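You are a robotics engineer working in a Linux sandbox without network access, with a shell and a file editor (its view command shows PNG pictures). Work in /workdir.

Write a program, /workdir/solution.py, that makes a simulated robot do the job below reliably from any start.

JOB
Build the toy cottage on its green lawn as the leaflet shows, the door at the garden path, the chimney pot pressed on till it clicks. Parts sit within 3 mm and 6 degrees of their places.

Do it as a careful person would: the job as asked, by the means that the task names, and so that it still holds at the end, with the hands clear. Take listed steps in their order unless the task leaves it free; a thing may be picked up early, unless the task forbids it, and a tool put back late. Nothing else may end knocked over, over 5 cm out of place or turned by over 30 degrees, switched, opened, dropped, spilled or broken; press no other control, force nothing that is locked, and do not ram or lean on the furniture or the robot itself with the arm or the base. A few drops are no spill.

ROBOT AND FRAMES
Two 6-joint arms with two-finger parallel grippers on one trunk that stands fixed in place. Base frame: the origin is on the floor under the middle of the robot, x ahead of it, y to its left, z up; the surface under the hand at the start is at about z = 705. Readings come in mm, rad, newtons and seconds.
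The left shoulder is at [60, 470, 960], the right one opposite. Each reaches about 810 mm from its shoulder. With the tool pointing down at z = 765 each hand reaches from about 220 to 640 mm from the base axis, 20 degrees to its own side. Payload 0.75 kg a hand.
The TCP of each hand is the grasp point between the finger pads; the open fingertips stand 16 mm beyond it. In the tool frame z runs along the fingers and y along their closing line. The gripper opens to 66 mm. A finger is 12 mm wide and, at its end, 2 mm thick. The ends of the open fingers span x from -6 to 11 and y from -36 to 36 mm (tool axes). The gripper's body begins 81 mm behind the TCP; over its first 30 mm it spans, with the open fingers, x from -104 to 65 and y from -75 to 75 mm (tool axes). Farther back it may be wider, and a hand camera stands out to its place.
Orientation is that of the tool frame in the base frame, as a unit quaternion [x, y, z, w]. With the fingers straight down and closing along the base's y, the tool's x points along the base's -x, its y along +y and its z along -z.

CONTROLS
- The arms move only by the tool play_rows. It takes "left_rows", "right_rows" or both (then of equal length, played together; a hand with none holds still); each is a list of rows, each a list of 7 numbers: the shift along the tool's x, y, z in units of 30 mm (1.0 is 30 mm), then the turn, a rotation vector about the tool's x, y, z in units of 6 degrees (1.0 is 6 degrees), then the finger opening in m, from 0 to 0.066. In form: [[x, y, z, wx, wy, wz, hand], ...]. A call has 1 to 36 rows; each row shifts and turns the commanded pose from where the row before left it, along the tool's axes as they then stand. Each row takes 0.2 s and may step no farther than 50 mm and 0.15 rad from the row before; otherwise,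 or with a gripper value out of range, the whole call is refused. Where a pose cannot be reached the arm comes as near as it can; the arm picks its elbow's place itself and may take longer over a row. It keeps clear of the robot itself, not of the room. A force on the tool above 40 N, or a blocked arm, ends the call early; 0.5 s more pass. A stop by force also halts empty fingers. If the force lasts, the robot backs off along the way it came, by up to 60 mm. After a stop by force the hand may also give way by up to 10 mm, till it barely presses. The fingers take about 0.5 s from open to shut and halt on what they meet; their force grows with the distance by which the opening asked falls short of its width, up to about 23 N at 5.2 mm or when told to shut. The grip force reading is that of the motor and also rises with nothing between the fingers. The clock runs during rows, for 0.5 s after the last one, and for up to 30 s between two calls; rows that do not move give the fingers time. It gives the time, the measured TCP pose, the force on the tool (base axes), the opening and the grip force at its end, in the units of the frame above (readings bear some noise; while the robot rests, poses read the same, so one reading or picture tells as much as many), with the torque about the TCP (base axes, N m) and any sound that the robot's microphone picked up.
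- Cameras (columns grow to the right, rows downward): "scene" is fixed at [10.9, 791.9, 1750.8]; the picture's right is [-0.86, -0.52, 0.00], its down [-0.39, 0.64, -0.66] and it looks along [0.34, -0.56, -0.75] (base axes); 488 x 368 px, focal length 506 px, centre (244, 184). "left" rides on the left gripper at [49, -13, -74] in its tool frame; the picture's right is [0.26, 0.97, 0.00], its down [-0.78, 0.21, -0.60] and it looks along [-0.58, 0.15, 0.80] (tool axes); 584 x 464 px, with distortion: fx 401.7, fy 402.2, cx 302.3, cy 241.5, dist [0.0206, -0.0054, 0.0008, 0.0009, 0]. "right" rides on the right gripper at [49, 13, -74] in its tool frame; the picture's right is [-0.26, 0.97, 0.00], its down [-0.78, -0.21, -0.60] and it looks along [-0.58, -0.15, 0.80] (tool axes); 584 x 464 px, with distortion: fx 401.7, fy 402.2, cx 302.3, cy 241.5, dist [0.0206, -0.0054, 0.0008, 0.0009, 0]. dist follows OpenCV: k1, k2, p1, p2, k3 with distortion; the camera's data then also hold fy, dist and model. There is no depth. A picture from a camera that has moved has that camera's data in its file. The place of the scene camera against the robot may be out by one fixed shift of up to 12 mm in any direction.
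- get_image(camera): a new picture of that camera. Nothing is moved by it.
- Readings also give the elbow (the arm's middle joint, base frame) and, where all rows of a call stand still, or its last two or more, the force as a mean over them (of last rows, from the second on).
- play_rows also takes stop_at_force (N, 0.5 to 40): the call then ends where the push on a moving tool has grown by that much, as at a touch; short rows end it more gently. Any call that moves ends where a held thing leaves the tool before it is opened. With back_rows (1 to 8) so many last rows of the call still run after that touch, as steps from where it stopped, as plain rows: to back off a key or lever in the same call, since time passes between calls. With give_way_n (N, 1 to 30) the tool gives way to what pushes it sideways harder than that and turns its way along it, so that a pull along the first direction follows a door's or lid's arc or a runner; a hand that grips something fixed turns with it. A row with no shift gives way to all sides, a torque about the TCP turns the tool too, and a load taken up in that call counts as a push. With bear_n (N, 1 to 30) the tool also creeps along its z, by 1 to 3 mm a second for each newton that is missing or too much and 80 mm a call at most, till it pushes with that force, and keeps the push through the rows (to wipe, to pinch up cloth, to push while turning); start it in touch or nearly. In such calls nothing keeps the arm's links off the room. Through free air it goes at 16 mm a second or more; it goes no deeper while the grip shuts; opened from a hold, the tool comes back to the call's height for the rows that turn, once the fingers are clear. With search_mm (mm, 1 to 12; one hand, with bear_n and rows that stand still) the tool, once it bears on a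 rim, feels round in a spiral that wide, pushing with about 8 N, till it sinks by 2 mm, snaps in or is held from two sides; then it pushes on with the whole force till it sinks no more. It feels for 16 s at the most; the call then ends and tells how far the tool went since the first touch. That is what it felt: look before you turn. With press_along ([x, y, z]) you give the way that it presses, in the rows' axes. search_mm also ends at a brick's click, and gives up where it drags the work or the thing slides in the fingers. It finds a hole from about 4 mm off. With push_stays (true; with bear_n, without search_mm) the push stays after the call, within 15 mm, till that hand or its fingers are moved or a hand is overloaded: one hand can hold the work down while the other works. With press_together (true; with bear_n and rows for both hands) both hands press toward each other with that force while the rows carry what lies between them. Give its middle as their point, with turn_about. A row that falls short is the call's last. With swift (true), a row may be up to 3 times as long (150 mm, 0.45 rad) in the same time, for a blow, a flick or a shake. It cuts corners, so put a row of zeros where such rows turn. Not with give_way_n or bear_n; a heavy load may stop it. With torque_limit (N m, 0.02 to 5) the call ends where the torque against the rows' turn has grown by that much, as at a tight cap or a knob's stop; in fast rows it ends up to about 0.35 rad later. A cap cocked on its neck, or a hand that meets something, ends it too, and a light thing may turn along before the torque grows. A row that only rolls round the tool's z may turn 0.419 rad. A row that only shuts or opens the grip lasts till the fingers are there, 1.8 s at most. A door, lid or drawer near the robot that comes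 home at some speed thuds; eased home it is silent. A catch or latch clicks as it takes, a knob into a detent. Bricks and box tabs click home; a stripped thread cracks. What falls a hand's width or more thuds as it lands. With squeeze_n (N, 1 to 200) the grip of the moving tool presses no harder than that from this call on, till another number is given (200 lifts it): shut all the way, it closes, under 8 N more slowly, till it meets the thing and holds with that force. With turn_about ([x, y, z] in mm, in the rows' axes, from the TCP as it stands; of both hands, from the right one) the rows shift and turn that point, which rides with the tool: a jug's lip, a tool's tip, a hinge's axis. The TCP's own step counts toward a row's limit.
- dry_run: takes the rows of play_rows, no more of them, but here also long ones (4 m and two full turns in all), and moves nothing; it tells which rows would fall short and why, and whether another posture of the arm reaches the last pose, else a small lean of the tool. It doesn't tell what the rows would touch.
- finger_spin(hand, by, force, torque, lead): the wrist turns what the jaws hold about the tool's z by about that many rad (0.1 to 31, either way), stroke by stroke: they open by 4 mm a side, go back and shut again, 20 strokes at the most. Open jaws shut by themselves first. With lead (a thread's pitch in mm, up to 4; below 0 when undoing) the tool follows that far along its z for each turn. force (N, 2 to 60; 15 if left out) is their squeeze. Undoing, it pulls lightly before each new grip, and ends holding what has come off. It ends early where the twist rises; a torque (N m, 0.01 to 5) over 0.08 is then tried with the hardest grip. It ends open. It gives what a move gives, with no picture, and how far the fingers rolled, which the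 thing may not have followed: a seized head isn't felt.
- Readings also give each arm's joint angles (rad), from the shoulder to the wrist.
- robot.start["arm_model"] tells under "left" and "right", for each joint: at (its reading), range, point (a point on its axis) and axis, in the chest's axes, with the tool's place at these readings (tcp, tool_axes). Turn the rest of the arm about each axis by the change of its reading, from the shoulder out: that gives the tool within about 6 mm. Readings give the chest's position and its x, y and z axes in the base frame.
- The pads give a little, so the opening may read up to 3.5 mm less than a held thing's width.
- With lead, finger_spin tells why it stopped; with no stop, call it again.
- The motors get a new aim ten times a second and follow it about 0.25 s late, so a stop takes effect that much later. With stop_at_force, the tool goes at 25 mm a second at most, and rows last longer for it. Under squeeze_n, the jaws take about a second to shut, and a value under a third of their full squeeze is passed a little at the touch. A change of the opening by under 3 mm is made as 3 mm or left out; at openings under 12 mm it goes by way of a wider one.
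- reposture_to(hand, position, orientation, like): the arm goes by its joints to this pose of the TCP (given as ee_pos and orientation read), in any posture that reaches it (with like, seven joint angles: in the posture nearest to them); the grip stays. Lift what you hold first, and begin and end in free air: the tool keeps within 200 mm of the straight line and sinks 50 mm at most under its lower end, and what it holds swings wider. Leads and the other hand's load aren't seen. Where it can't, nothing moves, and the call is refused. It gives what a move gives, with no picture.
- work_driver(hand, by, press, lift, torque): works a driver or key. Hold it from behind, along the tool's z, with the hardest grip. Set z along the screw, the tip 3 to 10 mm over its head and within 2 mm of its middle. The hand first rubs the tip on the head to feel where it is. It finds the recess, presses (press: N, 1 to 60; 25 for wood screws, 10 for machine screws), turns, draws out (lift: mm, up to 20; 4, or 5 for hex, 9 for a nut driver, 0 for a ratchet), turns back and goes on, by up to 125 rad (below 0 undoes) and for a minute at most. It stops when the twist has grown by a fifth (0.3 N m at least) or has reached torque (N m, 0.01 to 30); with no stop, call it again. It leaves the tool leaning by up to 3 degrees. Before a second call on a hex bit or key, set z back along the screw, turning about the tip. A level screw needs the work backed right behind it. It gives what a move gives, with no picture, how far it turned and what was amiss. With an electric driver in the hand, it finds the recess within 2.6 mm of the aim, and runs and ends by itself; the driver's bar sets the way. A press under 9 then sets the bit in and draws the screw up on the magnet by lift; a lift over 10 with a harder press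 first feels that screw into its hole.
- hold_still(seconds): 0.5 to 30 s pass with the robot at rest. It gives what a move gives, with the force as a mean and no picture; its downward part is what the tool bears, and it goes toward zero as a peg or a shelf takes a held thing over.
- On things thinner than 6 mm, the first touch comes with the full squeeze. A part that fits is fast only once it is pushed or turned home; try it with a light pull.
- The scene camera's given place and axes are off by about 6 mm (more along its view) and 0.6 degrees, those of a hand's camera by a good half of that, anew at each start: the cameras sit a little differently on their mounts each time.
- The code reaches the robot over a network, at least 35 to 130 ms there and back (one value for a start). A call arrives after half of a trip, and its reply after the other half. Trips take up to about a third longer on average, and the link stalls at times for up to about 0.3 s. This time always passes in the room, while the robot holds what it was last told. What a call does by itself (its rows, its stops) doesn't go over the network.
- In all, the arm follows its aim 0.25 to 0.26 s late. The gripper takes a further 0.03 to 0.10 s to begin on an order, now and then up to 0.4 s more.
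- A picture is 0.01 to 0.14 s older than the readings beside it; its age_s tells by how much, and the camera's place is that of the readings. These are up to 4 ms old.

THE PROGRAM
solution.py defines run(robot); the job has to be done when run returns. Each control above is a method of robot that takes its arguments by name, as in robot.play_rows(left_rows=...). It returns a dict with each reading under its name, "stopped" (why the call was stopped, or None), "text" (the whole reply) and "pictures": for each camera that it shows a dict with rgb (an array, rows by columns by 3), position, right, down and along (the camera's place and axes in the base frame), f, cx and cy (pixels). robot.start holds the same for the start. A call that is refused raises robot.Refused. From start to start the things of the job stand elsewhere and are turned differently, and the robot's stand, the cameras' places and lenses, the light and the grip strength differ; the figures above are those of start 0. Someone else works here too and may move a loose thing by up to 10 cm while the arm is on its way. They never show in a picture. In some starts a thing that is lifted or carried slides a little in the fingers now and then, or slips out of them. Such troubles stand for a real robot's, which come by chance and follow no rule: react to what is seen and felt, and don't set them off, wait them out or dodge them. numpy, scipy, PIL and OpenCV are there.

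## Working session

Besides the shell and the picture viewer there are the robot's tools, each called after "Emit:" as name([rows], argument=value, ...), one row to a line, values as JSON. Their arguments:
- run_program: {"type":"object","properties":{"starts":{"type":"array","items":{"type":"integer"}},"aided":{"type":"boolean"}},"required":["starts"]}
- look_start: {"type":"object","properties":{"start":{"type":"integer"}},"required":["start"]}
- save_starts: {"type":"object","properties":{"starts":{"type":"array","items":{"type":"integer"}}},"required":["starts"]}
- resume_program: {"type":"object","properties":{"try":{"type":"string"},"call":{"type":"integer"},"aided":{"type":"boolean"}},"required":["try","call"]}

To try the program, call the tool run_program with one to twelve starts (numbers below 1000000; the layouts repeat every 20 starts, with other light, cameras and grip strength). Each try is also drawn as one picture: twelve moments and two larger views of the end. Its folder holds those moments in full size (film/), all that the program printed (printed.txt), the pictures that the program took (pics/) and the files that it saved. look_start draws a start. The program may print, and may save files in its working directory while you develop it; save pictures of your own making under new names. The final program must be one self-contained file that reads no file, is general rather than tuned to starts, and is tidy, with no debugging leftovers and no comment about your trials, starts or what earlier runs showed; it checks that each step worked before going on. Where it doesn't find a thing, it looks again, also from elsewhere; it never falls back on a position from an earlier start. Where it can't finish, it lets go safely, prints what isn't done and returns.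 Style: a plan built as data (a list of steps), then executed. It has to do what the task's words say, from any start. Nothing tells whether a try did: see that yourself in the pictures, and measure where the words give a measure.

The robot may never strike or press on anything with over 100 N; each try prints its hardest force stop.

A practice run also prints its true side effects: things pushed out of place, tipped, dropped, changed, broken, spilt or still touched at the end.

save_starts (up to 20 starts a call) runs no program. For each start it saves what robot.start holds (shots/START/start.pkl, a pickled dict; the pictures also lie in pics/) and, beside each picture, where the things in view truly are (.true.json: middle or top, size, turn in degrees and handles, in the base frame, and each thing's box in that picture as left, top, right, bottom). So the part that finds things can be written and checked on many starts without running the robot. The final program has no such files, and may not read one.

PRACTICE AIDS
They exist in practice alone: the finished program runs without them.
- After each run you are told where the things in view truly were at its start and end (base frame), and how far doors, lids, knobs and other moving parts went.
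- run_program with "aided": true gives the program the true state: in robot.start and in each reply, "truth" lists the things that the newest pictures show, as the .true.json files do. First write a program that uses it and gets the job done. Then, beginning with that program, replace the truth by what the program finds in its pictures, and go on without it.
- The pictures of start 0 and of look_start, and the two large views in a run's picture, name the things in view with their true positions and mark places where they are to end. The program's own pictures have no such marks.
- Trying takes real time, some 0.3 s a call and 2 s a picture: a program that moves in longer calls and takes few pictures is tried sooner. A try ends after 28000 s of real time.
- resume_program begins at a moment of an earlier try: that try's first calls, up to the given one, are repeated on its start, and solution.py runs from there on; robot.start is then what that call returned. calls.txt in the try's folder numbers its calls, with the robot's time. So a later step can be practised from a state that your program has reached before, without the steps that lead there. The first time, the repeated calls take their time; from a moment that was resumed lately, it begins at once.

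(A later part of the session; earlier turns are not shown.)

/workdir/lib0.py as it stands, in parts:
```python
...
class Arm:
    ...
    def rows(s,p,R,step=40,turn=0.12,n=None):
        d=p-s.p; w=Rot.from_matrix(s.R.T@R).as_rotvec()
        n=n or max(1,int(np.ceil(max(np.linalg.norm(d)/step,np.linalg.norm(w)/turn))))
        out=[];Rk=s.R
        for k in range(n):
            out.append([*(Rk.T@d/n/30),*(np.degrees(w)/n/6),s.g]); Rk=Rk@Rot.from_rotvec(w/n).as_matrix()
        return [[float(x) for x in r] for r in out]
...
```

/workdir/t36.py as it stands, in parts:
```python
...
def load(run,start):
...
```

Emit:
run_program(starts=[100,101,102,103,104,105,106,107,108,109])

```text
start 100: the program ran to its end; ended at 546 s after 513 calls; force stops 0; side effects: none; picture: runs/030_start100/film.png
truly, at the start (base frame, mm): cottage lawn middle [441.0, -9.0, 716.0], turned -101.0 degrees; grooved corner post middle [355.0, 195.0, 760.0], turned -91.0 degrees; grooved corner post middle [407.0, 194.0, 760.0], turned -91.0 degrees; grooved corner post middle [459.0, 193.0, 760.0], turned -91.0 degrees; grooved corner post middle [511.0, 192.0, 760.0], turned -91.0 degrees; cottage blue window panel middle [463.0, 333.0, 748.0], turned -91.0 degrees; cottage short side panel middle [355.0, 335.0, 748.0], turned -91.0 degrees; cottage short side panel middle [517.0, 332.0, 748.0], turned -91.0 degrees; cottage yellow door panel middle [409.0, 334.0, 748.0], turned -91.0 degrees; cottage roof middle [459.0, -287.0, 752.0], turned -74.0 degrees; chimney pot middle [421.0, -431.0, 720.0], turned -79.0 degrees; wooden play tray middle [435.0, 289.0, 716.0], turned -91.0 degrees; leaflet middle [729.0, 148.0, 838.0], turned -90.0 degrees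; left birch drawer middle [431.0, -6.0, 591.0], slid to 0.0 (shut 0.0, open 304.0); top grey drawer middle [424.0, 436.0, 567.0], slid to 0.0 (shut 0.0, open 296.0); wooden play tray middle [440.0, -313.0, 712.0], turned -88.0 degrees
truly, at the end (base frame, mm): cottage lawn middle [441.0, -9.0, 716.0], turned -101.0 degrees; grooved corner post middle [392.0, -56.0, 761.0], turned -11.0 degrees; grooved corner post middle [413.0, 52.0, 761.0], turned -101.0 degrees; cottage yellow door panel middle [402.0, -2.0, 764.0], turned -101.0 degrees; cottage roof middle [441.0, -8.0, 843.0], turned -101.0 degrees; chimney pot middle [441.0, -8.0, 888.0], turned -90.0 degrees; wooden play tray middle [440.0, -313.0, 712.0], turned -88.0 degrees; wooden play tray middle [435.0, 289.0, 716.0], turned -91.0 degrees; green hexagon block middle [658.0, -449.0, 724.0], turned -39.0 degrees; blue cylinder block middle [658.0, -343.0, 724.0], turned -73.0 degrees; middle birch drawer middle [431.0, -428.0, 591.0], slid to 0.0 (shut 0.0, open 304.0); yellow triangle block middle [685.0, -393.0, 724.0], turned -56.0 degrees; glockenspiel mallet middle [562.0, -620.0, 713.0], turned -90.0 degrees; blue stacking ring middle [635.0, -220.0, 714.0], turned -90.0 degrees; top grey drawer middle [424.0, 436.0, 567.0], slid to 0.0 (shut 0.0, open 296.0)
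truly, parts that move: left birch drawer slides from 0 (shut) to 304 (open) mm: 0 at the start, 0 to 0 on the way, 0 at the end; top grey drawer slides from 0 (shut) to 296 (open) mm: 0 at the start, 0 to 0 on the way, 0 at the end; middle birch drawer slides from 0 (shut) to 304 (open) mm: 0 at the start, 0 to 0 on the way, 0 at the end
post: the post has not gone in
The cottage is built.

start 101: the program ran to its end; ended at 466 s after 457 calls; force stops 0; side effects: none; picture: runs/030_start101/film.png
truly, at the start (base frame, mm): cottage lawn middle [355.0, 85.0, 716.0], turned -83.0 degrees; grooved corner post middle [253.0, 271.0, 760.0], turned -93.0 degrees; grooved corner post middle [305.0, 268.0, 760.0], turned -93.0 degrees; grooved corner post middle [357.0, 266.0, 760.0], turned -93.0 degrees; grooved corner post middle [409.0, 263.0, 760.0], turned -93.0 degrees; cottage blue window panel middle [365.0, 406.0, 748.0], turned -93.0 degrees; cottage short side panel middle [257.0, 411.0, 748.0], turned -93.0 degrees; cottage short side panel middle [419.0, 403.0, 748.0], turned -93.0 degrees; cottage yellow door panel middle [311.0, 408.0, 748.0], turned -93.0 degrees; cottage roof middle [305.0, -269.0, 752.0], turned 138.0 degrees; chimney pot middle [347.0, -426.0, 714.0], turned 89.0 degrees; wooden play tray middle [335.0, 362.0, 716.0], turned -93.0 degrees; wooden play tray middle [314.0, -242.0, 712.0], turned -88.0 degrees; leaflet middle [655.0, 186.0, 838.0], turned -87.0 degrees; blue stacking ring middle [535.0, -170.0, 714.0], turned -90.0 degrees; teal fish ball middle [728.0, 584.0, 756.0], turned -90.0 degrees
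truly, at the end (base frame, mm): cottage lawn middle [355.0, 85.0, 716.0], turned -83.0 degrees; cottage roof middle [355.0, 84.0, 843.0], turned 97.0 degrees; chimney pot middle [355.0, 84.0, 888.0], turned -125.0 degrees; wooden play tray middle [334.0, 363.0, 716.0], turned -93.0 degrees; wooden play tray middle [314.0, -242.0, 712.0], turned -88.0 degrees; green hexagon block middle [558.0, -399.0, 724.0], turned -39.0 degrees; blue cylinder block middle [558.0, -293.0, 724.0], turned -73.0 degrees; yellow triangle block middle [585.0, -343.0, 724.0], turned -56.0 degrees; glockenspiel mallet middle [462.0, -570.0, 713.0], turned -90.0 degrees; toy glockenspiel middle [550.0, -570.0, 718.0], turned -90.0 degrees; red cube block middle [580.0, -240.0, 721.0], turned -90.0 degrees; blue stacking ring middle [535.0, -170.0, 714.0], turned -90.0 degrees; shape sorter lid middle [713.0, -315.0, 794.0], turned to -0.0 degrees (shut 0.0, open 115.0); leaflet middle [655.0, 186.0, 838.0], turned -87.0 degrees
truly, parts that move: shape sorter lid turns from 0 (shut) to 115 (open) degrees: -0 at the start, -0 to -0 on the way, -0 at the end
The cottage is built.

start 102: the program ran to its end; ended at 505 s after 471 calls; force stops 0; side effects: none; picture: runs/030_start102/film.png
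truly, at the start (base frame, mm): cottage lawn middle [418.0, 55.0, 716.0], turned -87.0 degrees; grooved corner post middle [306.0, 228.0, 760.0], turned -90.0 degrees; grooved corner post middle [358.0, 228.0, 760.0], turned -90.0 degrees; grooved corner post middle [410.0, 228.0, 760.0], turned -90.0 degrees; grooved corner post middle [462.0, 228.0, 760.0], turned -90.0 degrees; cottage blue window panel middle [411.0, 368.0, 748.0], turned -90.0 degrees; cottage short side panel middle [303.0, 368.0, 748.0], turned -90.0 degrees; cottage short side panel middle [465.0, 368.0, 748.0], turned -90.0 degrees; cottage yellow door panel middle [357.0, 368.0, 748.0], turned -90.0 degrees; cottage roof middle [419.0, -165.0, 752.0], turned -176.0 degrees; chimney pot middle [372.0, -451.0, 714.0], turned 171.0 degrees; wooden play tray middle [384.0, 323.0, 716.0], turned -90.0 degrees; leaflet middle [649.0, 187.0, 838.0], turned -95.0 degrees; wooden play tray middle [379.0, -239.0, 712.0], turned -87.0 degrees
truly, at the end (base frame, mm): cottage lawn middle [418.0, 55.0, 716.0], turned -87.0 degrees; grooved corner post middle [382.0, -2.0, 760.0], turned -86.0 degrees; grooved corner post middle [375.0, 108.0, 761.0], turned -87.0 degrees; cottage yellow door panel middle [378.0, 53.0, 764.0], turned -87.0 degrees; cottage roof middle [418.0, 55.0, 843.0], turned -86.0 degrees; chimney pot middle [418.0, 55.0, 888.0], turned -79.0 degrees; wooden play tray middle [383.0, 323.0, 716.0], turned -90.0 degrees; wooden play tray middle [379.0, -239.0, 712.0], turned -87.0 degrees; green hexagon block middle [608.0, -399.0, 724.0], turned -39.0 degrees; glockenspiel mallet middle [512.0, -570.0, 713.0], turned -90.0 degrees; blue cylinder block middle [608.0, -293.0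, 724.0], turned -73.0 degrees; yellow triangle block middle [635.0, -343.0, 724.0], turned -56.0 degrees; toy glockenspiel middle [600.0, -570.0, 718.0], turned -90.0 degrees; red cube block middle [630.0, -240.0, 721.0], turned -90.0 degrees; leaflet middle [649.0, 187.0, 838.0], turned -95.0 degrees; blue stacking ring middle [585.0, -170.0, 714.0], turned -90.0 degrees
The cottage is built.

start 103: the program ran to its end; ended at 486 s after 460 calls; force stops 0; side effects: none; picture: runs/030_start103/film.png
truly, at the start (base frame, mm): cottage lawn middle [401.0, 100.0, 716.0], turned -112.0 degrees; grooved corner post middle [351.0, 310.0, 760.0], turned -93.0 degrees; grooved corner post middle [403.0, 307.0, 760.0], turned -93.0 degrees; grooved corner post middle [455.0, 305.0, 760.0], turned -93.0 degrees; grooved corner post middle [507.0, 302.0, 760.0], turned -93.0 degrees; cottage blue window panel middle [463.0, 444.0, 748.0], turned -93.0 degrees; cottage short side panel middle [355.0, 450.0, 748.0], turned -93.0 degrees; cottage short side panel middle [516.0, 442.0, 748.0], turned -93.0 degrees; cottage yellow door panel middle [409.0, 447.0, 748.0], turned -93.0 degrees; cottage roof middle [463.0, -226.0, 752.0], turned -109.0 degrees; chimney pot middle [331.0, -260.0, 720.0], turned -129.0 degrees; wooden play tray middle [433.0, 401.0, 716.0], turned -93.0 degrees; leaflet middle [689.0, 240.0, 838.0], turned -90.0 degrees; wooden play tray middle [423.0, -208.0, 712.0], turned -92.0 degrees; left birch drawer middle [431.0, 94.0, 591.0], slid to 0.0 (shut 0.0, open 304.0); top grey drawer middle [424.0, 536.0, 567.0], slid to 0.0 (shut 0.0, open 296.0)
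truly, at the end (base frame, mm): cottage lawn middle [400.0, 100.0, 716.0], turned -112.0 degrees; grooved corner post middle [342.0, 64.0, 761.0], turned -112.0 degrees; grooved corner post middle [383.0, 166.0, 761.0], turned -112.0 degrees; cottage yellow door panel middle [363.0, 114.0, 764.0], turned -112.0 degrees; cottage roof middle [399.0, 100.0, 843.0], turned 68.0 degrees; chimney pot middle [399.0, 100.0, 888.0], turned -88.0 degrees; wooden play tray middle [432.0, 401.0, 716.0], turned -93.0 degrees; wooden play tray middle [423.0, -208.0, 712.0], turned -92.0 degrees; glockenspiel mallet middle [562.0, -520.0, 713.0], turned -90.0 degrees; green hexagon block middle [658.0, -349.0, 724.0], turned -39.0 degrees; middle birch drawer middle [431.0, -328.0, 591.0], slid to 0.0 (shut 0.0, open 304.0); leaflet middle [689.0, 240.0, 838.0], turned -90.0 degrees; toy glockenspiel middle [650.0, -520.0, 718.0], turned -90.0 degrees
truly, parts that move: left birch drawer slides from 0 (shut) to 304 (open) mm: 0 at the start, 0 to 0 on the way, 0 at the end; top grey drawer slides from 0 (shut) to 296 (open) mm: 0 at the start, 0 to 0 on the way, 0 at the end; middle birch drawer slides from 0 (shut) to 304 (open) mm: 0 at the start, 0 to 0 on the way, 0 at the end
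The cottage is built.

start 104: the program ran to its end; ended at 511 s after 466 calls; force stops 0; side effects: none; picture: runs/030_start104/film.png
truly, at the start (base frame, mm): cottage lawn middle [346.0, -18.0, 716.0], turned 109.0 degrees; grooved corner post middle [297.0, 200.0, 760.0], turned -95.0 degrees; grooved corner post middle [349.0, 196.0, 760.0], turned -95.0 degrees; grooved corner post middle [401.0, 192.0, 760.0], turned -95.0 degrees; grooved corner post middle [452.0, 188.0, 760.0], turned -95.0 degrees; cottage blue window panel middle [413.0, 331.0, 748.0], turned -95.0 degrees; cottage short side panel middle [305.0, 340.0, 748.0], turned -95.0 degrees; cottage short side panel middle [467.0, 327.0, 748.0], turned -95.0 degrees; cottage yellow door panel middle [359.0, 336.0, 748.0], turned -95.0 degrees; cottage roof middle [415.0, -283.0, 752.0], turned -79.0 degrees; chimney pot middle [297.0, -302.0, 720.0], turned -56.0 degrees; wooden play tray middle [382.0, 289.0, 716.0], turned -95.0 degrees; wooden play tray middle [393.0, -307.0, 712.0], turned -93.0 degrees; left birch drawer middle [381.0, -6.0, 591.0], slid to 0.0 (shut 0.0, open 304.0); blue stacking ring middle [585.0, -220.0, 714.0], turned -90.0 degrees; leaflet middle [693.0, 143.0, 838.0], turned -86.0 degrees
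truly, at the end (base frame, mm): cottage lawn middle [346.0, -18.0, 716.0], turned 109.0 degrees; grooved corner post middle [402.0, -57.0, 761.0], turned 19.0 degrees; grooved corner post middle [290.0, 20.0, 761.0], turned -161.0 degrees; cottage short side panel middle [328.0, 34.0, 764.0], turned -161.0 degrees; cottage yellow door panel middle [384.0, -5.0, 764.0], turned -71.0 degrees; cottage roof middle [347.0, -18.0, 843.0], turned -71.0 degrees; chimney pot middle [347.0, -18.0, 888.0], turned -28.0 degrees; wooden play tray middle [393.0, -307.0, 712.0], turned -93.0 degrees; wooden play tray middle [382.0, 289.0, 716.0], turned -95.0 degrees; green hexagon block middle [608.0, -449.0, 724.0], turned -39.0 degrees; blue cylinder block middle [608.0, -343.0, 724.0], turned -73.0 degrees; yellow triangle block middle [635.0, -393.0, 724.0], turned -56.0 degrees; middle birch drawer middle [381.0, -428.0, 591.0], slid to 0.0 (shut 0.0, open 304.0); red cube block middle [630.0, -290.0, 721.0], turned -90.0 degrees; blue stacking ring middle [585.0, -220.0, 714.0], turned -90.0 degrees; glockenspiel mallet middle [512.0, -620.0, 713.0], turned -90.0 degrees
truly, parts that move: left birch drawer slides from 0 (shut) to 304 (open) mm: 0 at the start, 0 to 0 on the way, 0 at the end; top grey drawer slides from 0 (shut) to 296 (open) mm: 0 at the start, 0 to 0 on the way, 0 at the end; middle birch drawer slides from 0 (shut) to 304 (open) mm: 0 at the start, 0 to 0 on the way, 0 at the end
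The cottage is built.

start 105: the program ran to its end; ended at 518 s after 467 calls; force stops 0; side effects: none; picture: runs/030_start105/film.png
truly, at the start (base frame, mm): cottage lawn middle [352.0, 27.0, 716.0], turned 75.0 degrees; grooved corner post middle [250.0, 263.0, 760.0], turned -94.0 degrees; grooved corner post middle [302.0, 260.0, 760.0], turned -94.0 degrees; grooved corner post middle [354.0, 256.0, 760.0], turned -94.0 degrees; grooved corner post middle [406.0, 253.0, 760.0], turned -94.0 degrees; cottage blue window panel middle [364.0, 396.0, 748.0], turned -94.0 degrees; cottage short side panel middle [257.0, 403.0, 748.0], turned -94.0 degrees; cottage short side panel middle [418.0, 392.0, 748.0], turned -94.0 degrees; cottage yellow door panel middle [311.0, 399.0, 748.0], turned -94.0 degrees; cottage roof middle [396.0, -246.0, 752.0], turned 89.0 degrees; chimney pot middle [248.0, -243.0, 720.0], turned 165.0 degrees; wooden play tray middle [335.0, 353.0, 716.0], turned -94.0 degrees; wooden play tray middle [343.0, -258.0, 712.0], turned -91.0 degrees; blue stacking ring middle [535.0, -170.0, 714.0], turned -90.0 degrees; leaflet middle [654.0, 187.0, 838.0], turned -100.0 degrees; green stacking ring middle [615.0, -115.0, 714.0], turned -90.0 degrees
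truly, at the end (base frame, mm): cottage lawn middle [352.0, 27.0, 716.0], turned 75.0 degrees; grooved corner post middle [300.0, -16.0, 761.0], turned -105.0 degrees; grooved corner post middle [328.0, 90.0, 761.0], turned -105.0 degrees; cottage blue window panel middle [314.0, 38.0, 764.0], turned -104.0 degrees; cottage roof middle [353.0, 27.0, 843.0], turned 75.0 degrees; chimney pot middle [353.0, 27.0, 888.0], turned -153.0 degrees; wooden play tray middle [334.0, 353.0, 716.0], turned -94.0 degrees; wooden play tray middle [344.0, -257.0, 712.0], turned -91.0 degrees; green hexagon block middle [558.0, -399.0, 724.0], turned -39.0 degrees; blue cylinder block middle [558.0, -293.0, 724.0], turned -73.0 degrees; yellow triangle block middle [585.0, -343.0, 724.0], turned -56.0 degrees; glockenspiel mallet middle [462.0, -570.0, 713.0], turned -90.0 degrees; toy glockenspiel middle [550.0, -570.0, 718.0], turned -90.0 degrees; red cube block middle [580.0, -240.0, 721.0], turned -90.0 degrees; blue stacking ring middle [535.0, -170.0, 714.0], turned -90.0 degrees; leaflet middle [654.0, 187.0, 838.0], turned -100.0 degrees
The cottage is built.

start 106: the program ran to its end; ended at 534 s after 503 calls; force stops 0; side effects: none; picture: runs/030_start106/film.png
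truly, at the start (base frame, mm): cottage lawn middle [421.0, 34.0, 716.0], turned -32.0 degrees; grooved corner post middle [307.0, 276.0, 760.0], turned -94.0 degrees; grooved corner post middle [358.0, 273.0, 760.0], turned -94.0 degrees; grooved corner post middle [410.0, 269.0, 760.0], turned -94.0 degrees; grooved corner post middle [462.0, 266.0, 760.0], turned -94.0 degrees; cottage blue window panel middle [421.0, 409.0, 748.0], turned -94.0 degrees; cottage short side panel middle [313.0, 416.0, 748.0], turned -94.0 degrees; cottage short side panel middle [475.0, 405.0, 748.0], turned -94.0 degrees; cottage yellow door panel middle [367.0, 413.0, 748.0], turned -94.0 degrees; cottage roof middle [375.0, -228.0, 752.0], turned -153.0 degrees; chimney pot middle [325.0, -386.0, 720.0], turned 51.0 degrees; wooden play tray middle [391.0, 366.0, 716.0], turned -94.0 degrees; wooden play tray middle [364.0, -270.0, 712.0], turned -89.0 degrees; blue stacking ring middle [585.0, -170.0, 714.0], turned -90.0 degrees; leaflet middle [675.0, 182.0, 838.0], turned -85.0 degrees; left birch drawer middle [381.0, 44.0, 591.0], slid to 0.0 (shut 0.0, open 304.0)
truly, at the end (base frame, mm): cottage lawn middle [421.0, 34.0, 716.0], turned -32.0 degrees; cottage roof middle [420.0, 35.0, 843.0], turned -33.0 degrees; chimney pot middle [420.0, 35.0, 888.0], turned 170.0 degrees; wooden play tray middle [390.0, 366.0, 716.0], turned -94.0 degrees; wooden play tray middle [364.0, -270.0, 712.0], turned -89.0 degrees; green hexagon block middle [608.0, -399.0, 724.0], turned -39.0 degrees; glockenspiel mallet middle [512.0, -570.0, 713.0], turned -90.0 degrees; blue cylinder block middle [608.0, -293.0, 724.0], turned -73.0 degrees; yellow triangle block middle [635.0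, -343.0, 724.0], turned -56.0 degrees; middle birch drawer middle [381.0, -378.0, 591.0], slid to 0.0 (shut 0.0, open 304.0); toy glockenspiel middle [600.0, -570.0, 718.0], turned -90.0 degrees; red cube block middle [630.0, -240.0, 721.0], turned -90.0 degrees; blue stacking ring middle [585.0, -170.0, 714.0], turned -90.0 degrees; top grey drawer middle [374.0, 486.0, 567.0], slid to 0.0 (shut 0.0, open 296.0)
truly, parts that move: left birch drawer slides from 0 (shut) to 304 (open) mm: 0 at the start, 0 to 0 on the way, 0 at the end; top grey drawer slides from 0 (shut) to 296 (open) mm: 0 at the start, 0 to 0 on the way, 0 at the end; middle birch drawer slides from 0 (shut) to 304 (open) mm: 0 at the start, 0 to 0 on the way, 0 at the end
The cottage is built.

start 107: the program ran to its end; ended at 507 s after 482 calls; force stops 0; side effects: none; picture: runs/030_start107/film.png
truly, at the start (base frame, mm): cottage lawn middle [441.0, 143.0, 716.0], turned 77.0 degrees; grooved corner post middle [341.0, 379.0, 760.0], turned -100.0 degrees; grooved corner post middle [392.0, 370.0, 760.0], turned -100.0 degrees; grooved corner post middle [443.0, 360.0, 760.0], turned -100.0 degrees; grooved corner post middle [494.0, 351.0, 760.0], turned -100.0 degrees; cottage blue window panel middle [469.0, 498.0, 748.0], turned -100.0 degrees; cottage short side panel middle [363.0, 517.0, 748.0], turned -100.0 degrees; cottage short side panel middle [522.0, 488.0, 748.0], turned -100.0 degrees; cottage yellow door panel middle [416.0, 507.0, 748.0], turned -100.0 degrees; cottage roof middle [418.0, -139.0, 752.0], turned -63.0 degrees; chimney pot middle [444.0, -340.0, 715.0], turned -23.0 degrees; glockenspiel mallet middle [562.0, -470.0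, 713.0], turned -90.0 degrees; wooden play tray middle [435.0, 458.0, 716.0], turned -100.0 degrees; sponge middle [585.0, -685.0, 721.0]; toy glockenspiel middle [650.0, -470.0, 718.0], turned -90.0 degrees; right birch drawer middle [431.0, -699.0, 591.0], slid to 0.0 (shut 0.0, open 304.0)
truly, at the end (base frame, mm): cottage lawn middle [441.0, 143.0, 716.0], turned 77.0 degrees; cottage roof middle [441.0, 143.0, 843.0], turned -103.0 degrees; chimney pot middle [441.0, 143.0, 888.0], turned -93.0 degrees; wooden play tray middle [432.0, 459.0, 716.0], turned -101.0 degrees; glockenspiel mallet middle [562.0, -470.0, 713.0], turned -90.0 degrees; wooden play tray middle [435.0, -150.0, 712.0], turned -90.0 degrees; toy glockenspiel middle [650.0, -470.0, 718.0], turned -90.0 degrees; green hexagon block middle [658.0, -299.0, 724.0], turned -39.0 degrees; middle birch drawer middle [431.0, -278.0, 591.0], slid to 0.0 (shut 0.0, open 304.0)
truly, parts that move: right birch drawer slides from 0 (shut) to 304 (open) mm: 0 at the start, 0 to 0 on the way, 0 at the end; left birch drawer slides from 0 (shut) to 304 (open) mm: 0 at the start, 0 to 0 on the way, 0 at the end; top grey drawer slides from 0 (shut) to 296 (open) mm: 0 at the start, 0 to 0 on the way, 0 at the end; middle birch drawer slides from 0 (shut) to 304 (open) mm: 0 at the start, 0 to 0 on the way, 0 at the end
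The cottage is built.

start 108: the program ran to its end; ended at 489 s after 475 calls; force stops 0; side effects: none; picture: runs/030_start108/film.png
truly, at the start (base frame, mm): cottage lawn middle [484.0, 81.0, 716.0], turned -7.0 degrees; grooved corner post middle [407.0, 285.0, 760.0], turned -90.0 degrees; grooved corner post middle [459.0, 285.0, 760.0], turned -90.0 degrees; grooved corner post middle [511.0, 285.0, 760.0], turned -90.0 degrees; grooved corner post middle [563.0, 285.0, 760.0], turned -90.0 degrees; cottage blue window panel middle [512.0, 425.0, 748.0], turned -90.0 degrees; cottage short side panel middle [404.0, 425.0, 748.0], turned -90.0 degrees; cottage short side panel middle [566.0, 425.0, 748.0], turned -90.0 degrees; cottage yellow door panel middle [458.0, 425.0, 748.0], turned -90.0 degrees; cottage roof middle [488.0, -182.0, 752.0], turned -71.0 degrees; chimney pot middle [393.0, -326.0, 720.0], turned 128.0 degrees; wooden play tray middle [485.0, 380.0, 716.0], turned -90.0 degrees; top grey drawer middle [474.0, 536.0, 567.0], slid to 0.0 (shut 0.0, open 296.0); wooden play tray middle [470.0, -208.0, 712.0], turned -85.0 degrees
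truly, at the end (base frame, mm): cottage lawn middle [484.0, 81.0, 716.0], turned -7.0 degrees; cottage roof middle [484.0, 82.0, 843.0], turned -7.0 degrees; chimney pot middle [484.0, 82.0, 888.0], turned -164.0 degrees; wooden play tray middle [485.0, 380.0, 716.0], turned -90.0 degrees; wooden play tray middle [470.0, -208.0, 712.0], turned -85.0 degrees; glockenspiel mallet middle [612.0, -520.0, 713.0], turned -90.0 degrees
truly, parts that move: top grey drawer slides from 0 (shut) to 296 (open) mm: 0 at the start, 0 to 0 on the way, 0 at the end; left birch drawer slides from 0 (shut) to 304 (open) mm: 0 at the start, 0 to 0 on the way, 0 at the end; middle birch drawer slides from 0 (shut) to 304 (open) mm: 0 at the start, 0 to 0 on the way, 0 at the end
roof: the roof is not where it was
The cottage is built.

start 109: the program ran to its end; ended at 561 s after 519 calls; force stops 0; side effects: none; picture: runs/030_start109/film.png
truly, at the start (base frame, mm): cottage lawn middle [520.0, -3.0, 716.0], turned -77.0 degrees; grooved corner post middle [417.0, 200.0, 760.0], turned -86.0 degrees; grooved corner post middle [469.0, 203.0, 760.0], turned -86.0 degrees; grooved corner post middle [521.0, 207.0, 760.0], turned -86.0 degrees; grooved corner post middle [573.0, 210.0, 760.0], turned -86.0 degrees; cottage blue window panel middle [513.0, 346.0, 748.0], turned -86.0 degrees; cottage short side panel middle [405.0, 339.0, 748.0], turned -86.0 degrees; cottage short side panel middle [566.0, 350.0, 748.0], turned -86.0 degrees; cottage yellow door panel middle [459.0, 343.0, 748.0], turned -86.0 degrees; cottage roof middle [438.0, -252.0, 752.0], turned 12.0 degrees; chimney pot middle [436.0, -489.0, 715.0], turned -118.0 degrees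; wooden play tray middle [489.0, 300.0, 716.0], turned -86.0 degrees; wooden play tray middle [473.0, -297.0, 712.0], turned -87.0 degrees; left birch drawer middle [481.0, -6.0, 591.0], slid to 0.0 (shut 0.0, open 304.0)
truly, at the end (base frame, mm): cottage lawn middle [520.0, -3.0, 716.0], turned -77.0 degrees; cottage roof middle [520.0, -3.0, 843.0], turned 102.0 degrees; chimney pot middle [520.0, -3.0, 888.0], turned -81.0 degrees; wooden play tray middle [473.0, -297.0, 712.0], turned -87.0 degrees; wooden play tray middle [489.0, 300.0, 716.0], turned -86.0 degrees; middle birch drawer middle [481.0, -428.0, 591.0], slid to 0.0 (shut 0.0, open 304.0)
truly, parts that move: left birch drawer slides from 0 (shut) to 304 (open) mm: 0 at the start, 0 to 0 on the way, 0 at the end; middle birch drawer slides from 0 (shut) to 304 (open) mm: 0 at the start, 0 to 0 on the way, 0 at the end; top grey drawer slides from 0 (shut) to 296 (open) mm: 0 at the start, 0 to 0 on the way, 0 at the end
The cottage is built.
```

```bash
cd /workdir; for d in runs/030*; do echo "## $d $(grep -c '^feel' $d/trace.txt) feels; $(grep -c '^touch' $d/trace.txt) touches; $(grep -c '^relay' $d/trace.txt) relays; $(grep cpu $d/trace.txt)"; grep 'TROUBLE\|REFUSED\|doubtful\|^moved\|by rows\|stopped [^N]' $d/trace.txt | cut -c1-160; done; grep -B14 -A12 TROUBLE runs/030_start108/trace.txt | cut -c1-150;  grep -B12 -A3 TROUBLE runs/030_start100/trace.txt | cut -c1-150
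```

```text
## runs/030_start100 0 feels; 0 touches; 0 relays; cpu 31.375752472
TROUBLE the post has not gone in
## runs/030_start101 2 feels; 0 touches; 0 relays; cpu 29.7330005
  REFUSED reposture_to it found no way there; nothing moved right [ 332.   72. 1031.] [ 1.07  0.33  0.    1.77 -0.36 -0.34  0.25]
## runs/030_start102 0 feels; 0 touches; 0 relays; cpu 28.985912456999998
  REFUSED reposture_to it found no way there; nothing moved right [409.  44. 978.] [0.89 0.77 0.   0.71 0.27 1.31 2.33]
  REFUSED reposture_to it found no way there; nothing moved right [409.  44. 978.] [0.89 0.77 0.   0.71 0.27 1.31 2.33]
## runs/030_start103 0 feels; 0 touches; 0 relays; cpu 28.469547758999997
## runs/030_start104 0 feels; 0 touches; 1 relays; cpu 32.024457564
  REFUSED reposture_to it found no way there; nothing moved left [ 376.  -24. 1036.] [0.96 0.34 0.   1.36 0.2  0.72 2.37]
## runs/030_start105 0 feels; 0 touches; 0 relays; cpu 30.342915301999998
  REFUSED reposture_to it found no way there; nothing moved left [ 250.  142. 1193.] [ 0.64 -0.27  0.    2.36 -0.89 -1.28  2.49]
  REFUSED reposture_to it found no way there; nothing moved right [ 245. -244.  766.] [ 1.02  0.61  0.    1.9  -0.21  1.22 -0.51]
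  REFUSED reposture_to it found no way there; nothing moved right [ 245. -244.  766.] [ 1.02  0.61  0.    1.9  -0.21  1.22 -0.51]
  REFUSED reposture_to it found no way there; nothing moved right [ 245. -244.  766.] [ 1.02  0.61  0.    1.9  -0.21  1.22 -0.51]
by rows [-0.93  0.52  1.79  0.29  1.36  0.7 ] [-1.02  0.61  1.91  0.21  1.22  0.52]
by rows, missed [ 0.    0.   -0.01  0.    0.    0.  ]
## runs/030_start106 0 feels; 0 touches; 1 relays; cpu 29.565186335
  REFUSED reposture_to it found no way there; nothing moved right [405.  43. 934.] [ 1.23  0.81  0.    1.01 -0.99  1.17 -1.58]
  REFUSED reposture_to it found no way there; nothing moved right [ 546. -231.  881.] [ 0.57  0.42  0.    1.86 -1.29  0.31 -0.48]
## runs/030_start107 0 feels; 0 touches; 0 relays; cpu 26.512667038
## runs/030_start108 1 feels; 0 touches; 0 relays; cpu 29.247324007
TROUBLE the roof is not where it was
  REFUSED reposture_to it found no way there; nothing moved right [ 494. -186. 1055.] [0.52 0.14 0.   1.56 0.21 0.8  2.61]
  REFUSED reposture_to it found no way there; nothing moved right [ 499. -131.  958.] [0.6  0.28 0.   1.79 0.64 0.26 2.49]
## runs/030_start109 0 feels; 0 touches; 2 relays; cpu 35.008713155
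  REFUSED reposture_to it found no way there; nothing moved right [ 543.  -58. 1036.] [ 0.8   0.75  0.    0.62 -0.33  1.29 -2.63]
  match d142 call 341 right lawn 0.98/156 post 0.89/46 post 0.97/51 post 0.95/9 post 0.60/14 white panel 1.00/6 yellow panel 0.89/94 blue panel 0.20/5
entered [ 0.83  0.69 72.77  0.57  0.41 -0.15]
lower [-1.55  1.66 -0.03  0.33  0.16  0.08] [-15.8  18.3   0.3]
lower [-0.46  0.93 -0.19  0.22 -0.02 -0.12] [ 4.5 -3.8  5. ]
lower [-0.39  0.62  1.06  0.15 -0.05 -0.08] [ 0.7 -0.9  4.4]
lower [-0.36  0.46  1.62  0.03  0.18  0.01] [-1.5  3.3  6.4]
  match d143 call 348 right lawn 0.95/92 post 0.88/53 post 0.94/51 post 0.92/13 post 0.86/26 white panel 1.00/6 yellow panel 0.83/53 blue panel 1.00/1
  match d144 call 349 left lawn 0.99/139 post 0.00/5 post 0.93/43 yellow panel 0.83/83 roof 0.56/15 finger 1.00/93 finger 0.97/88
SEATED yellow panel True [-0.4   0.43  0.4  -0.25  0.08 -0.07] [0.44 0.2  0.22 0.19 0.3  0.19]
===== set the roof on
pickup right 2.8 [  0.    10.24  69.57  98.86 -98.86  44.01]
  match d145 call 355 right lawn 0.65/45 post 0.33/2 roof 0.99/157 finger 1.00/78 finger 1.00/81
  match d146 call 357 right lawn 0.83/25 roof 0.99/210 finger 1.00/78 finger 1.00/81
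gripped 27.5 [-0.38  1.04  0.2  -0.04  0.18 -0.02]
TROUBLE the roof is not where it was
  REFUSED reposture_to it found no way there; nothing moved right [ 494. -186. 1055.] [0.52 0.14 0.   1.56 0.21 0.8  2.61]
  REFUSED reposture_to it found no way there; nothing moved right [ 499. -131.  958.] [0.6  0.28 0.   1.79 0.64 0.26 2.49]
  call 368 play_rows stopped None ['heard: thud']
  match d147 call 369 right lawn 0.99/82 post 1.00/15 post 0.93/26 yellow panel 0.85/32 white panel 0.74/3 finger 0.97/68 finger 1.00/72
  match d148 call 369 right roof 0.99/143 finger 0.97/68 finger 1.00/72
   spot roof 0.72 [ 508. -188.  756.] [-0.04 -0.    1.  ] 147 0.99/143
  match d149 call 371 right lawn 0.94/60 post 0.83/6 yellow panel 0.63/18 finger 0.97/68 finger 1.00/72
  match d150 call 371 right roof 1.00/171 finger 0.97/68 finger 1.00/72
   spot roof 0.72 [ 508. -189.  756.] [-0.04 -0.01  1.  ] 147 1.00/171
pickup right 2.9 [  0.    10.24  69.57  98.86 -98.86  44.01]
  match d151 call 374 right lawn 0.60/55 yellow panel 0.50/15 roof 0.99/164 finger 1.00/78 finger 1.00/81
  match d152 call 377 right lawn 0.56/35 roof 0.99/211 finger 1.00/78 finger 1.00/81
  match d051 call 118 right lawn 0.95/194 post 0.92/50 post 0.92/68 post 0.97/62 post 0.94/47 finger 1.00/60 finger 1.00/74
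align 0 [0.98 1.43 7.08 0.01 0.32 0.3 ]
  match d052 call 124 left lawn 1.00/140 post 0.96/25 post 0.61/81 finger 0.98/61 finger 0.95/63
  match d053 call 125 right lawn 0.94/194 post 0.89/47 post 0.91/68 post 0.92/61 post 0.94/47 finger 0.94/52 finger 1.00/74
align 1 [2.94 1.54 3.55 0.07 0.4  0.24]
  match d054 call 130 left lawn 1.00/137 post 1.00/30 post 0.79/81 finger 0.98/61 finger 0.92/63
  match d055 call 131 right lawn 0.94/195 post 0.90/46 post 0.92/67 post 0.98/65 post 0.94/47 finger 0.95/57 finger 1.00/74
align 2 [0.26 0.71 0.57 0.1  0.05 0.05]
ease [ 1.38  1.66  2.18  0.05 -0.29 -0.34] [ 4.9 -7.   6.9]
  match d056 call 139 left lawn 1.00/139 post 0.93/27 post 0.53/87 finger 1.00/56 finger 0.92/75
  match d057 call 140 right lawn 0.94/195 post 0.91/44 post 0.93/67 post 0.97/58 post 0.94/47 finger 0.98/49 finger 1.00/74
entered [ 1.6   3.74 15.07  2.09 -0.4  -0.36]
TROUBLE the post has not gone in
put left 0.3 [   0.05   -7.37   92.72 -119.65 -120.04  -14.51]
vantage [-0.96  0.74  2.09  0.09 -0.92 -1.56]
  match d058 call 146 left lawn 1.00/107 post 0.90/40 post 0.57/90 post 0.85/13 finger 0.98/52 finger 0.91/67
```

View /workdir/runs/030_start108/film.png

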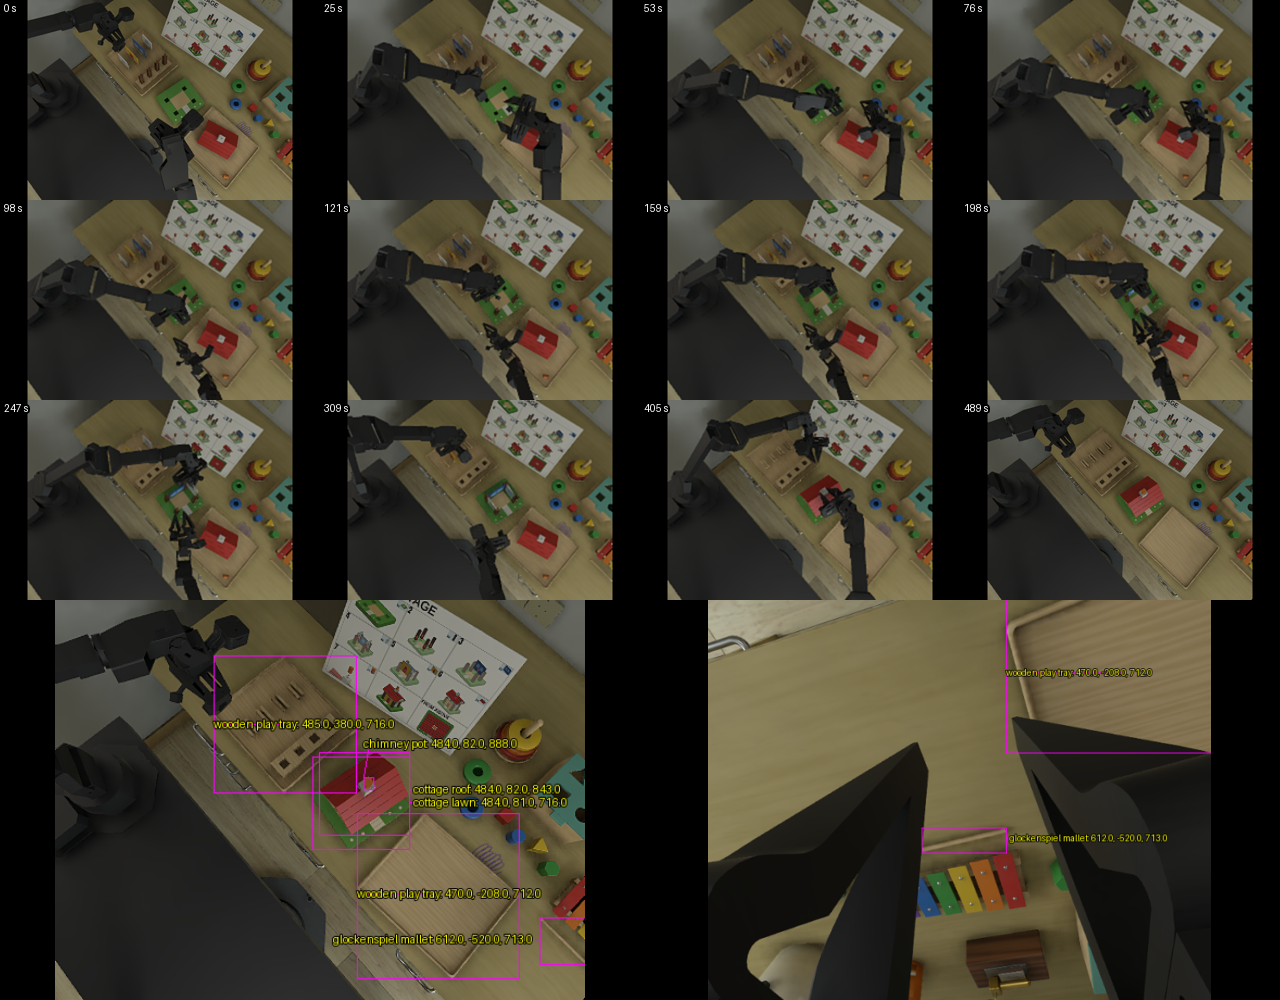

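```bash
cd /workdir && cat > rw.py <<'E'
import sys,pickle,glob,numpy as np
d=sorted(glob.glob('runs/%s*'%sys.argv[1]))[0]; R=pickle.load(open(d+'/raw.pkl','rb')); a,b=int(sys.argv[2]),int(sys.argv[3])
for i,r in enumerate(R,1):
    if a<=i<=b:
        if r[0]=='shoot': print(i,'shoot',r[1]); continue
        c,k,rep,_=r; s=k.get('hand') or ('left' if 'left_rows' in k else 'right'); rows=k.get(s+'_rows')
        print(i,c[:9],s,len(rows) if rows else '',round(rows[-1][6]*1000) if rows else '',k.get('squeeze_n',''),'t',rep['clock'],rep[s+'_ee_pos'],'F',rep[s+'_ft_force'],'open',rep[s+'_opening'],rep[s+'_gripper_force'],rep.get('heard') or '',rep['stopped'] or '')
E
python3 rw.py 030_start108 356 369; for s in 31 33; do for d in runs/02*_start$s; do echo $d; grep -n -B2 -A3 'TROUBLE the roof is not' $d/trace.txt | cut -c1-140; done; done; grep -l thud runs/0[23]*/trace.txt
```

```text
356 play_rows right 5 40  t 365.4 [482.2, -186.8, 802.3] F [-7.6, -6.6, 6.5] open 40.0 0.0  
357 shoot right
358 play_rows right 6 40  t 367.2 [482.4, -187.3, 778.8] F [-7.3, -4.9, 6.7] open 40.0 0.1  
359 play_rows right 2 40  t 368.2 [483.5, -187.2, 778.5] F [-7.4, -6.3, 6.0] open 40.0 0.1  
360 play_rows right 2 40  t 369.1 [483.9, -186.4, 779.5] F [1.4, 1.8, 4.7] open 40.0 0.1  
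361 play_rows right 2 40  t 370.1 [482.6, -187.6, 777.8] F [2.9, 2.7, 3.8] open 40.0 0.1  
362 play_rows right 3 0 200 t 371.4 [483.0, -188.9, 777.4] F [-2.0, -0.7, 3.9] open 27.5 33.7  
363 play_rows right 9 0  t 373.8 [482.3, -188.1, 822.4] F [8.8, 7.8, -11.8] open 4.5 32.4  
364 play_rows right 3 0 200 t 375.0 [482.1, -188.3, 822.5] F [9.3, 7.4, -13.1] open 4.5 33.5  
365 reposture right    t 376.1 [491.0, -147.9, 869.7] F [1.1, 5.5, -6.6] open 4.5 32.6  
366 reposture right    t 377.2 [493.6, -133.1, 924.0] F [0.3, 2.7, -10.5] open 4.5 33.3  
367 reposture right    t 378.6 [493.5, -184.2, 1023.7] F [1.8, 1.9, -11.2] open 4.5 32.8  
368 play_rows right 3 66 200 t 380.1 [494.5, -185.4, 1030.2] F [1.5, 0.3, -6.9] open 65.6 0.1 thud 
369 shoot right
runs/024_start31
runs/025_start33
runs/026_start33
runs/027_start33
runs/028_start33
runs/027_start53/trace.txt
runs/030_start108/trace.txt
```

```bash
cd /workdir && python3 - <<'E'
import pickle,glob,numpy as np
# all moments when a shut grip's opening changed by > 2 mm without a new order
for d in sorted(glob.glob('runs/02[3-9]*')+glob.glob('runs/03*')):
    try: R=pickle.load(open(d+'/raw.pkl','rb'))
    except Exception: continue
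    last={}
    for i,r in enumerate(R,1):
        if r[0]=='shoot': continue
        c,k,rep,_=r
        for s in('left','right'):
            rows=k.get(s+'_rows'); asked=rows[-1][6] if rows else last.get(s,(1,0))[0]
            o=rep[s+'_opening']
            if s in last and asked==0 and last[s][0]==0 and abs(o-last[s][1])>1.5: print(d,i,c,s,last[s][1],'->',o,rep[s+'_ee_pos'],rep['stopped'],rep.get('heard'))
            last[s]=(asked,o)
E
```

```text
runs/024_start31 445 play_rows right 27.5 -> 0.0 [280.4, -309.6, 816.2] stopped in row 6 (right hand): the held thing left the tool; the commanded pose is now the measured one None
runs/027_start33 431 play_rows right 27.5 -> 0.0 [382.0, -241.0, 831.2] stopped in row 9 (right hand): the held thing left the tool; the commanded pose is now the measured one None
runs/030_start108 363 play_rows right 27.5 -> 4.5 [482.3, -188.1, 822.4] None None
```

```bash
cd /workdir && for d in runs/02[3-9]* runs/03*; do a=$(sed -n '/===== set the roof/,/===== find the chim/p' $d/trace.txt | grep '^pickup\|^gripped\|^put\|TROUBLE' | head -3 | tr -s ' ' | tr '\n' ' ' | cut -c1-175); [ -n "$a" ] && echo "${d#runs/} $a"; done | python3 -c "
import sys,re,numpy as np
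from scipy.spatial.transform import Rotation as R
for l in sys.stdin:
    v=[np.array(x.split(),float) for x in re.findall(r'\[([^\]]*)\]',l)]
    def f(t):
        M=R.from_rotvec(np.radians(t[3:])).as_matrix(); return 'close_%s tilt %3.0f'%('x' if abs(M[0,1])>.7 else 'y',np.degrees(np.arctan2(M[2,0],-M[2,2])))
    s=''
    if len(v)>2 and len(v[2])==6:
        s='slid %s turned %.1f'%(np.round(v[2][:3]-v[0][:3],1),np.degrees((R.from_rotvec(np.radians(v[0][3:])).inv()*R.from_rotvec(np.radians(v[2][3:]))).magnitude()))
    print(l.split()[0],f(v[0]),'z %.0f'%v[0][2],'SLIP' if 'TROUBLE' in l else s)
" | sort -k2,2 -k4,4n | awk '{printf "%s\n",$0}'
```

```text
024_start26 close_x tilt -24 z 77 slid [ 0.1 -0.2 -1.1] turned 179.9
027_start46 close_x tilt -24 z 77 slid [ 0.1 -0.7  0.4] turned 179.9
030_start106 close_x tilt -24 z 77 slid [ 0.  -0.3  0.1] turned 180.0
025_start36 close_x tilt  24 z 73 slid [-0.1 16.3 -0.5] turned 179.9
028_start56 close_x tilt  24 z 73 slid [-0.2 15.3 -0.7] turned 179.9
025_start49 close_x tilt  32 z 72 slid [  0.1 -17.6  -0.9] turned 179.9
030_start109 close_x tilt  32 z 72 slid [  0.  -18.3  -0.4] turned 179.9
024_start28 close_x tilt  48 z 70 slid [  0.1 -22.3  -0.5] turned 179.9
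027_start48 close_x tilt  48 z 70 slid [ -0.  -21.9   0.1] turned 180.0
030_start108 close_x tilt  48 z 70 SLIP
023_start23 close_y tilt -32 z 73 slid [ 0.8  0.  -1. ] turned 0.3
029_start43 close_y tilt -32 z 73 slid [ 0.3 -0.   0.7] turned 0.4
030_start103 close_y tilt -32 z 73 slid [-0.5 -0.   1.6] turned 0.3
024_start25 close_y tilt  -8 z 72 slid [ 0.1 -0.   0.5] turned 0.2
025_start45 close_y tilt  -8 z 72 slid [-0.2  0.  -0.1] turned 0.2
030_start105 close_y tilt  -8 z 72 slid [-0.4  0.  -0.3] turned 0.2
024_start31 close_y tilt  -0 z 72 SLIP
025_start34 close_y tilt   0 z 72 slid [-0.  -0.   0.7] turned 0.6
026_start44 close_y tilt   0 z 72 slid [-0.4 -0.1 -0.5] turned 0.2
028_start34 close_y tilt   0 z 72 slid [-0.7 -0.1  0. ] turned 0.2
028_start51 close_y tilt  -0 z 72 slid [-8.  -0.1  0.4] turned 179.7
028_start54 close_y tilt   0 z 72 slid [-0.6 -0.1 -0.5] turned 0.3
029_start34 close_y tilt   0 z 72 slid [-0.3 -0.1 -0.7] turned 0.1
030_start104 close_y tilt   0 z 72 slid [-0.9 -0.1 -0.5] turned 0.5
023_start20 close_y tilt  16 z 70 slid [14.3  0.2 -0.5] turned 179.9
025_start33 close_y tilt  16 z 70 slid [-14.1  -0.   -0.3] turned 180.0
025_start38 close_y tilt  16 z 70 slid [-0.7 -0.2 -0.8] turned 0.1
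026_start53 close_y tilt  16 z 70 slid [-13.9  -0.1   0.4] turned 179.8
027_start33 close_y tilt  16 z 70 SLIP
027_start53 close_y tilt  16 z 70 slid [-14.   -0.   -0.3] turned 180.0
028_start33 close_y tilt  16 z 70 slid [-13.7   0.   -0.9] turned 179.9
028_start53 close_y tilt  16 z 70 slid [-14.2  -0.1  -0.4] turned 180.0
029_start40 close_y tilt  16 z 70 slid [13.8  0.2 -0.3] turned 180.0
030_start100 close_y tilt  16 z 70 slid [15.2  0.1 -0.6] turned 180.0
023_start22 close_y tilt  24 z 69 slid [16.3 -0.   0.2] turned 179.9
025_start39 close_y tilt  24 z 69 slid [15.6  0.1  0.3] turned 180.0
025_start41 close_y tilt  24 z 69 slid [15.2  0.2 -0.4] turned 180.0
026_start42 close_y tilt  24 z 69 slid [ 0.3  0.  -1.1] turned 0.3
027_start42 close_y tilt  24 z 69 slid [-0.4 -0.   0. ] turned 0.2
030_start101 close_y tilt  24 z 69 slid [16.9  0.1 -1.2] turned 180.0
030_start102 close_y tilt  24 z 69 slid [ 0.7 -0.  -0.8] turned 0.3
024_start32 close_y tilt  32 z 68 slid [-0.4 -0.1 -0.6] turned 0.2
025_start37 close_y tilt  32 z 68 slid [-17.   -0.   -1.4] turned 179.9
028_start52 close_y tilt  32 z 68 slid [-0.2 -0.1  0.5] turned 0.3
028_start57 close_y tilt  32 z 68 slid [-17.7  -0.    0.1] turned 180.0
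025_start35 close_y tilt  40 z 67 slid [19.8  0.  -0.1] turned 180.0
028_start55 close_y tilt  40 z 67 slid [19.1 -0.   0.8] turned 179.9
024_start27 close_y tilt  48 z 66 slid [-0.8 -0.1 -1.1] turned 0.2
027_start47 close_y tilt  48 z 66 slid [-0.5 -0.1 -0.4] turned 0.3
030_start107 close_y tilt  48 z 66 slid [-0.3 -0.1 -0.3] turned 0.2
024_start30 close_y tilt  56 z 64 slid [21.8 -0.1 -0.6] turned 179.9
028_start50 close_y tilt  56 z 64 slid [21.9  0.   0.1] turned 179.9
```

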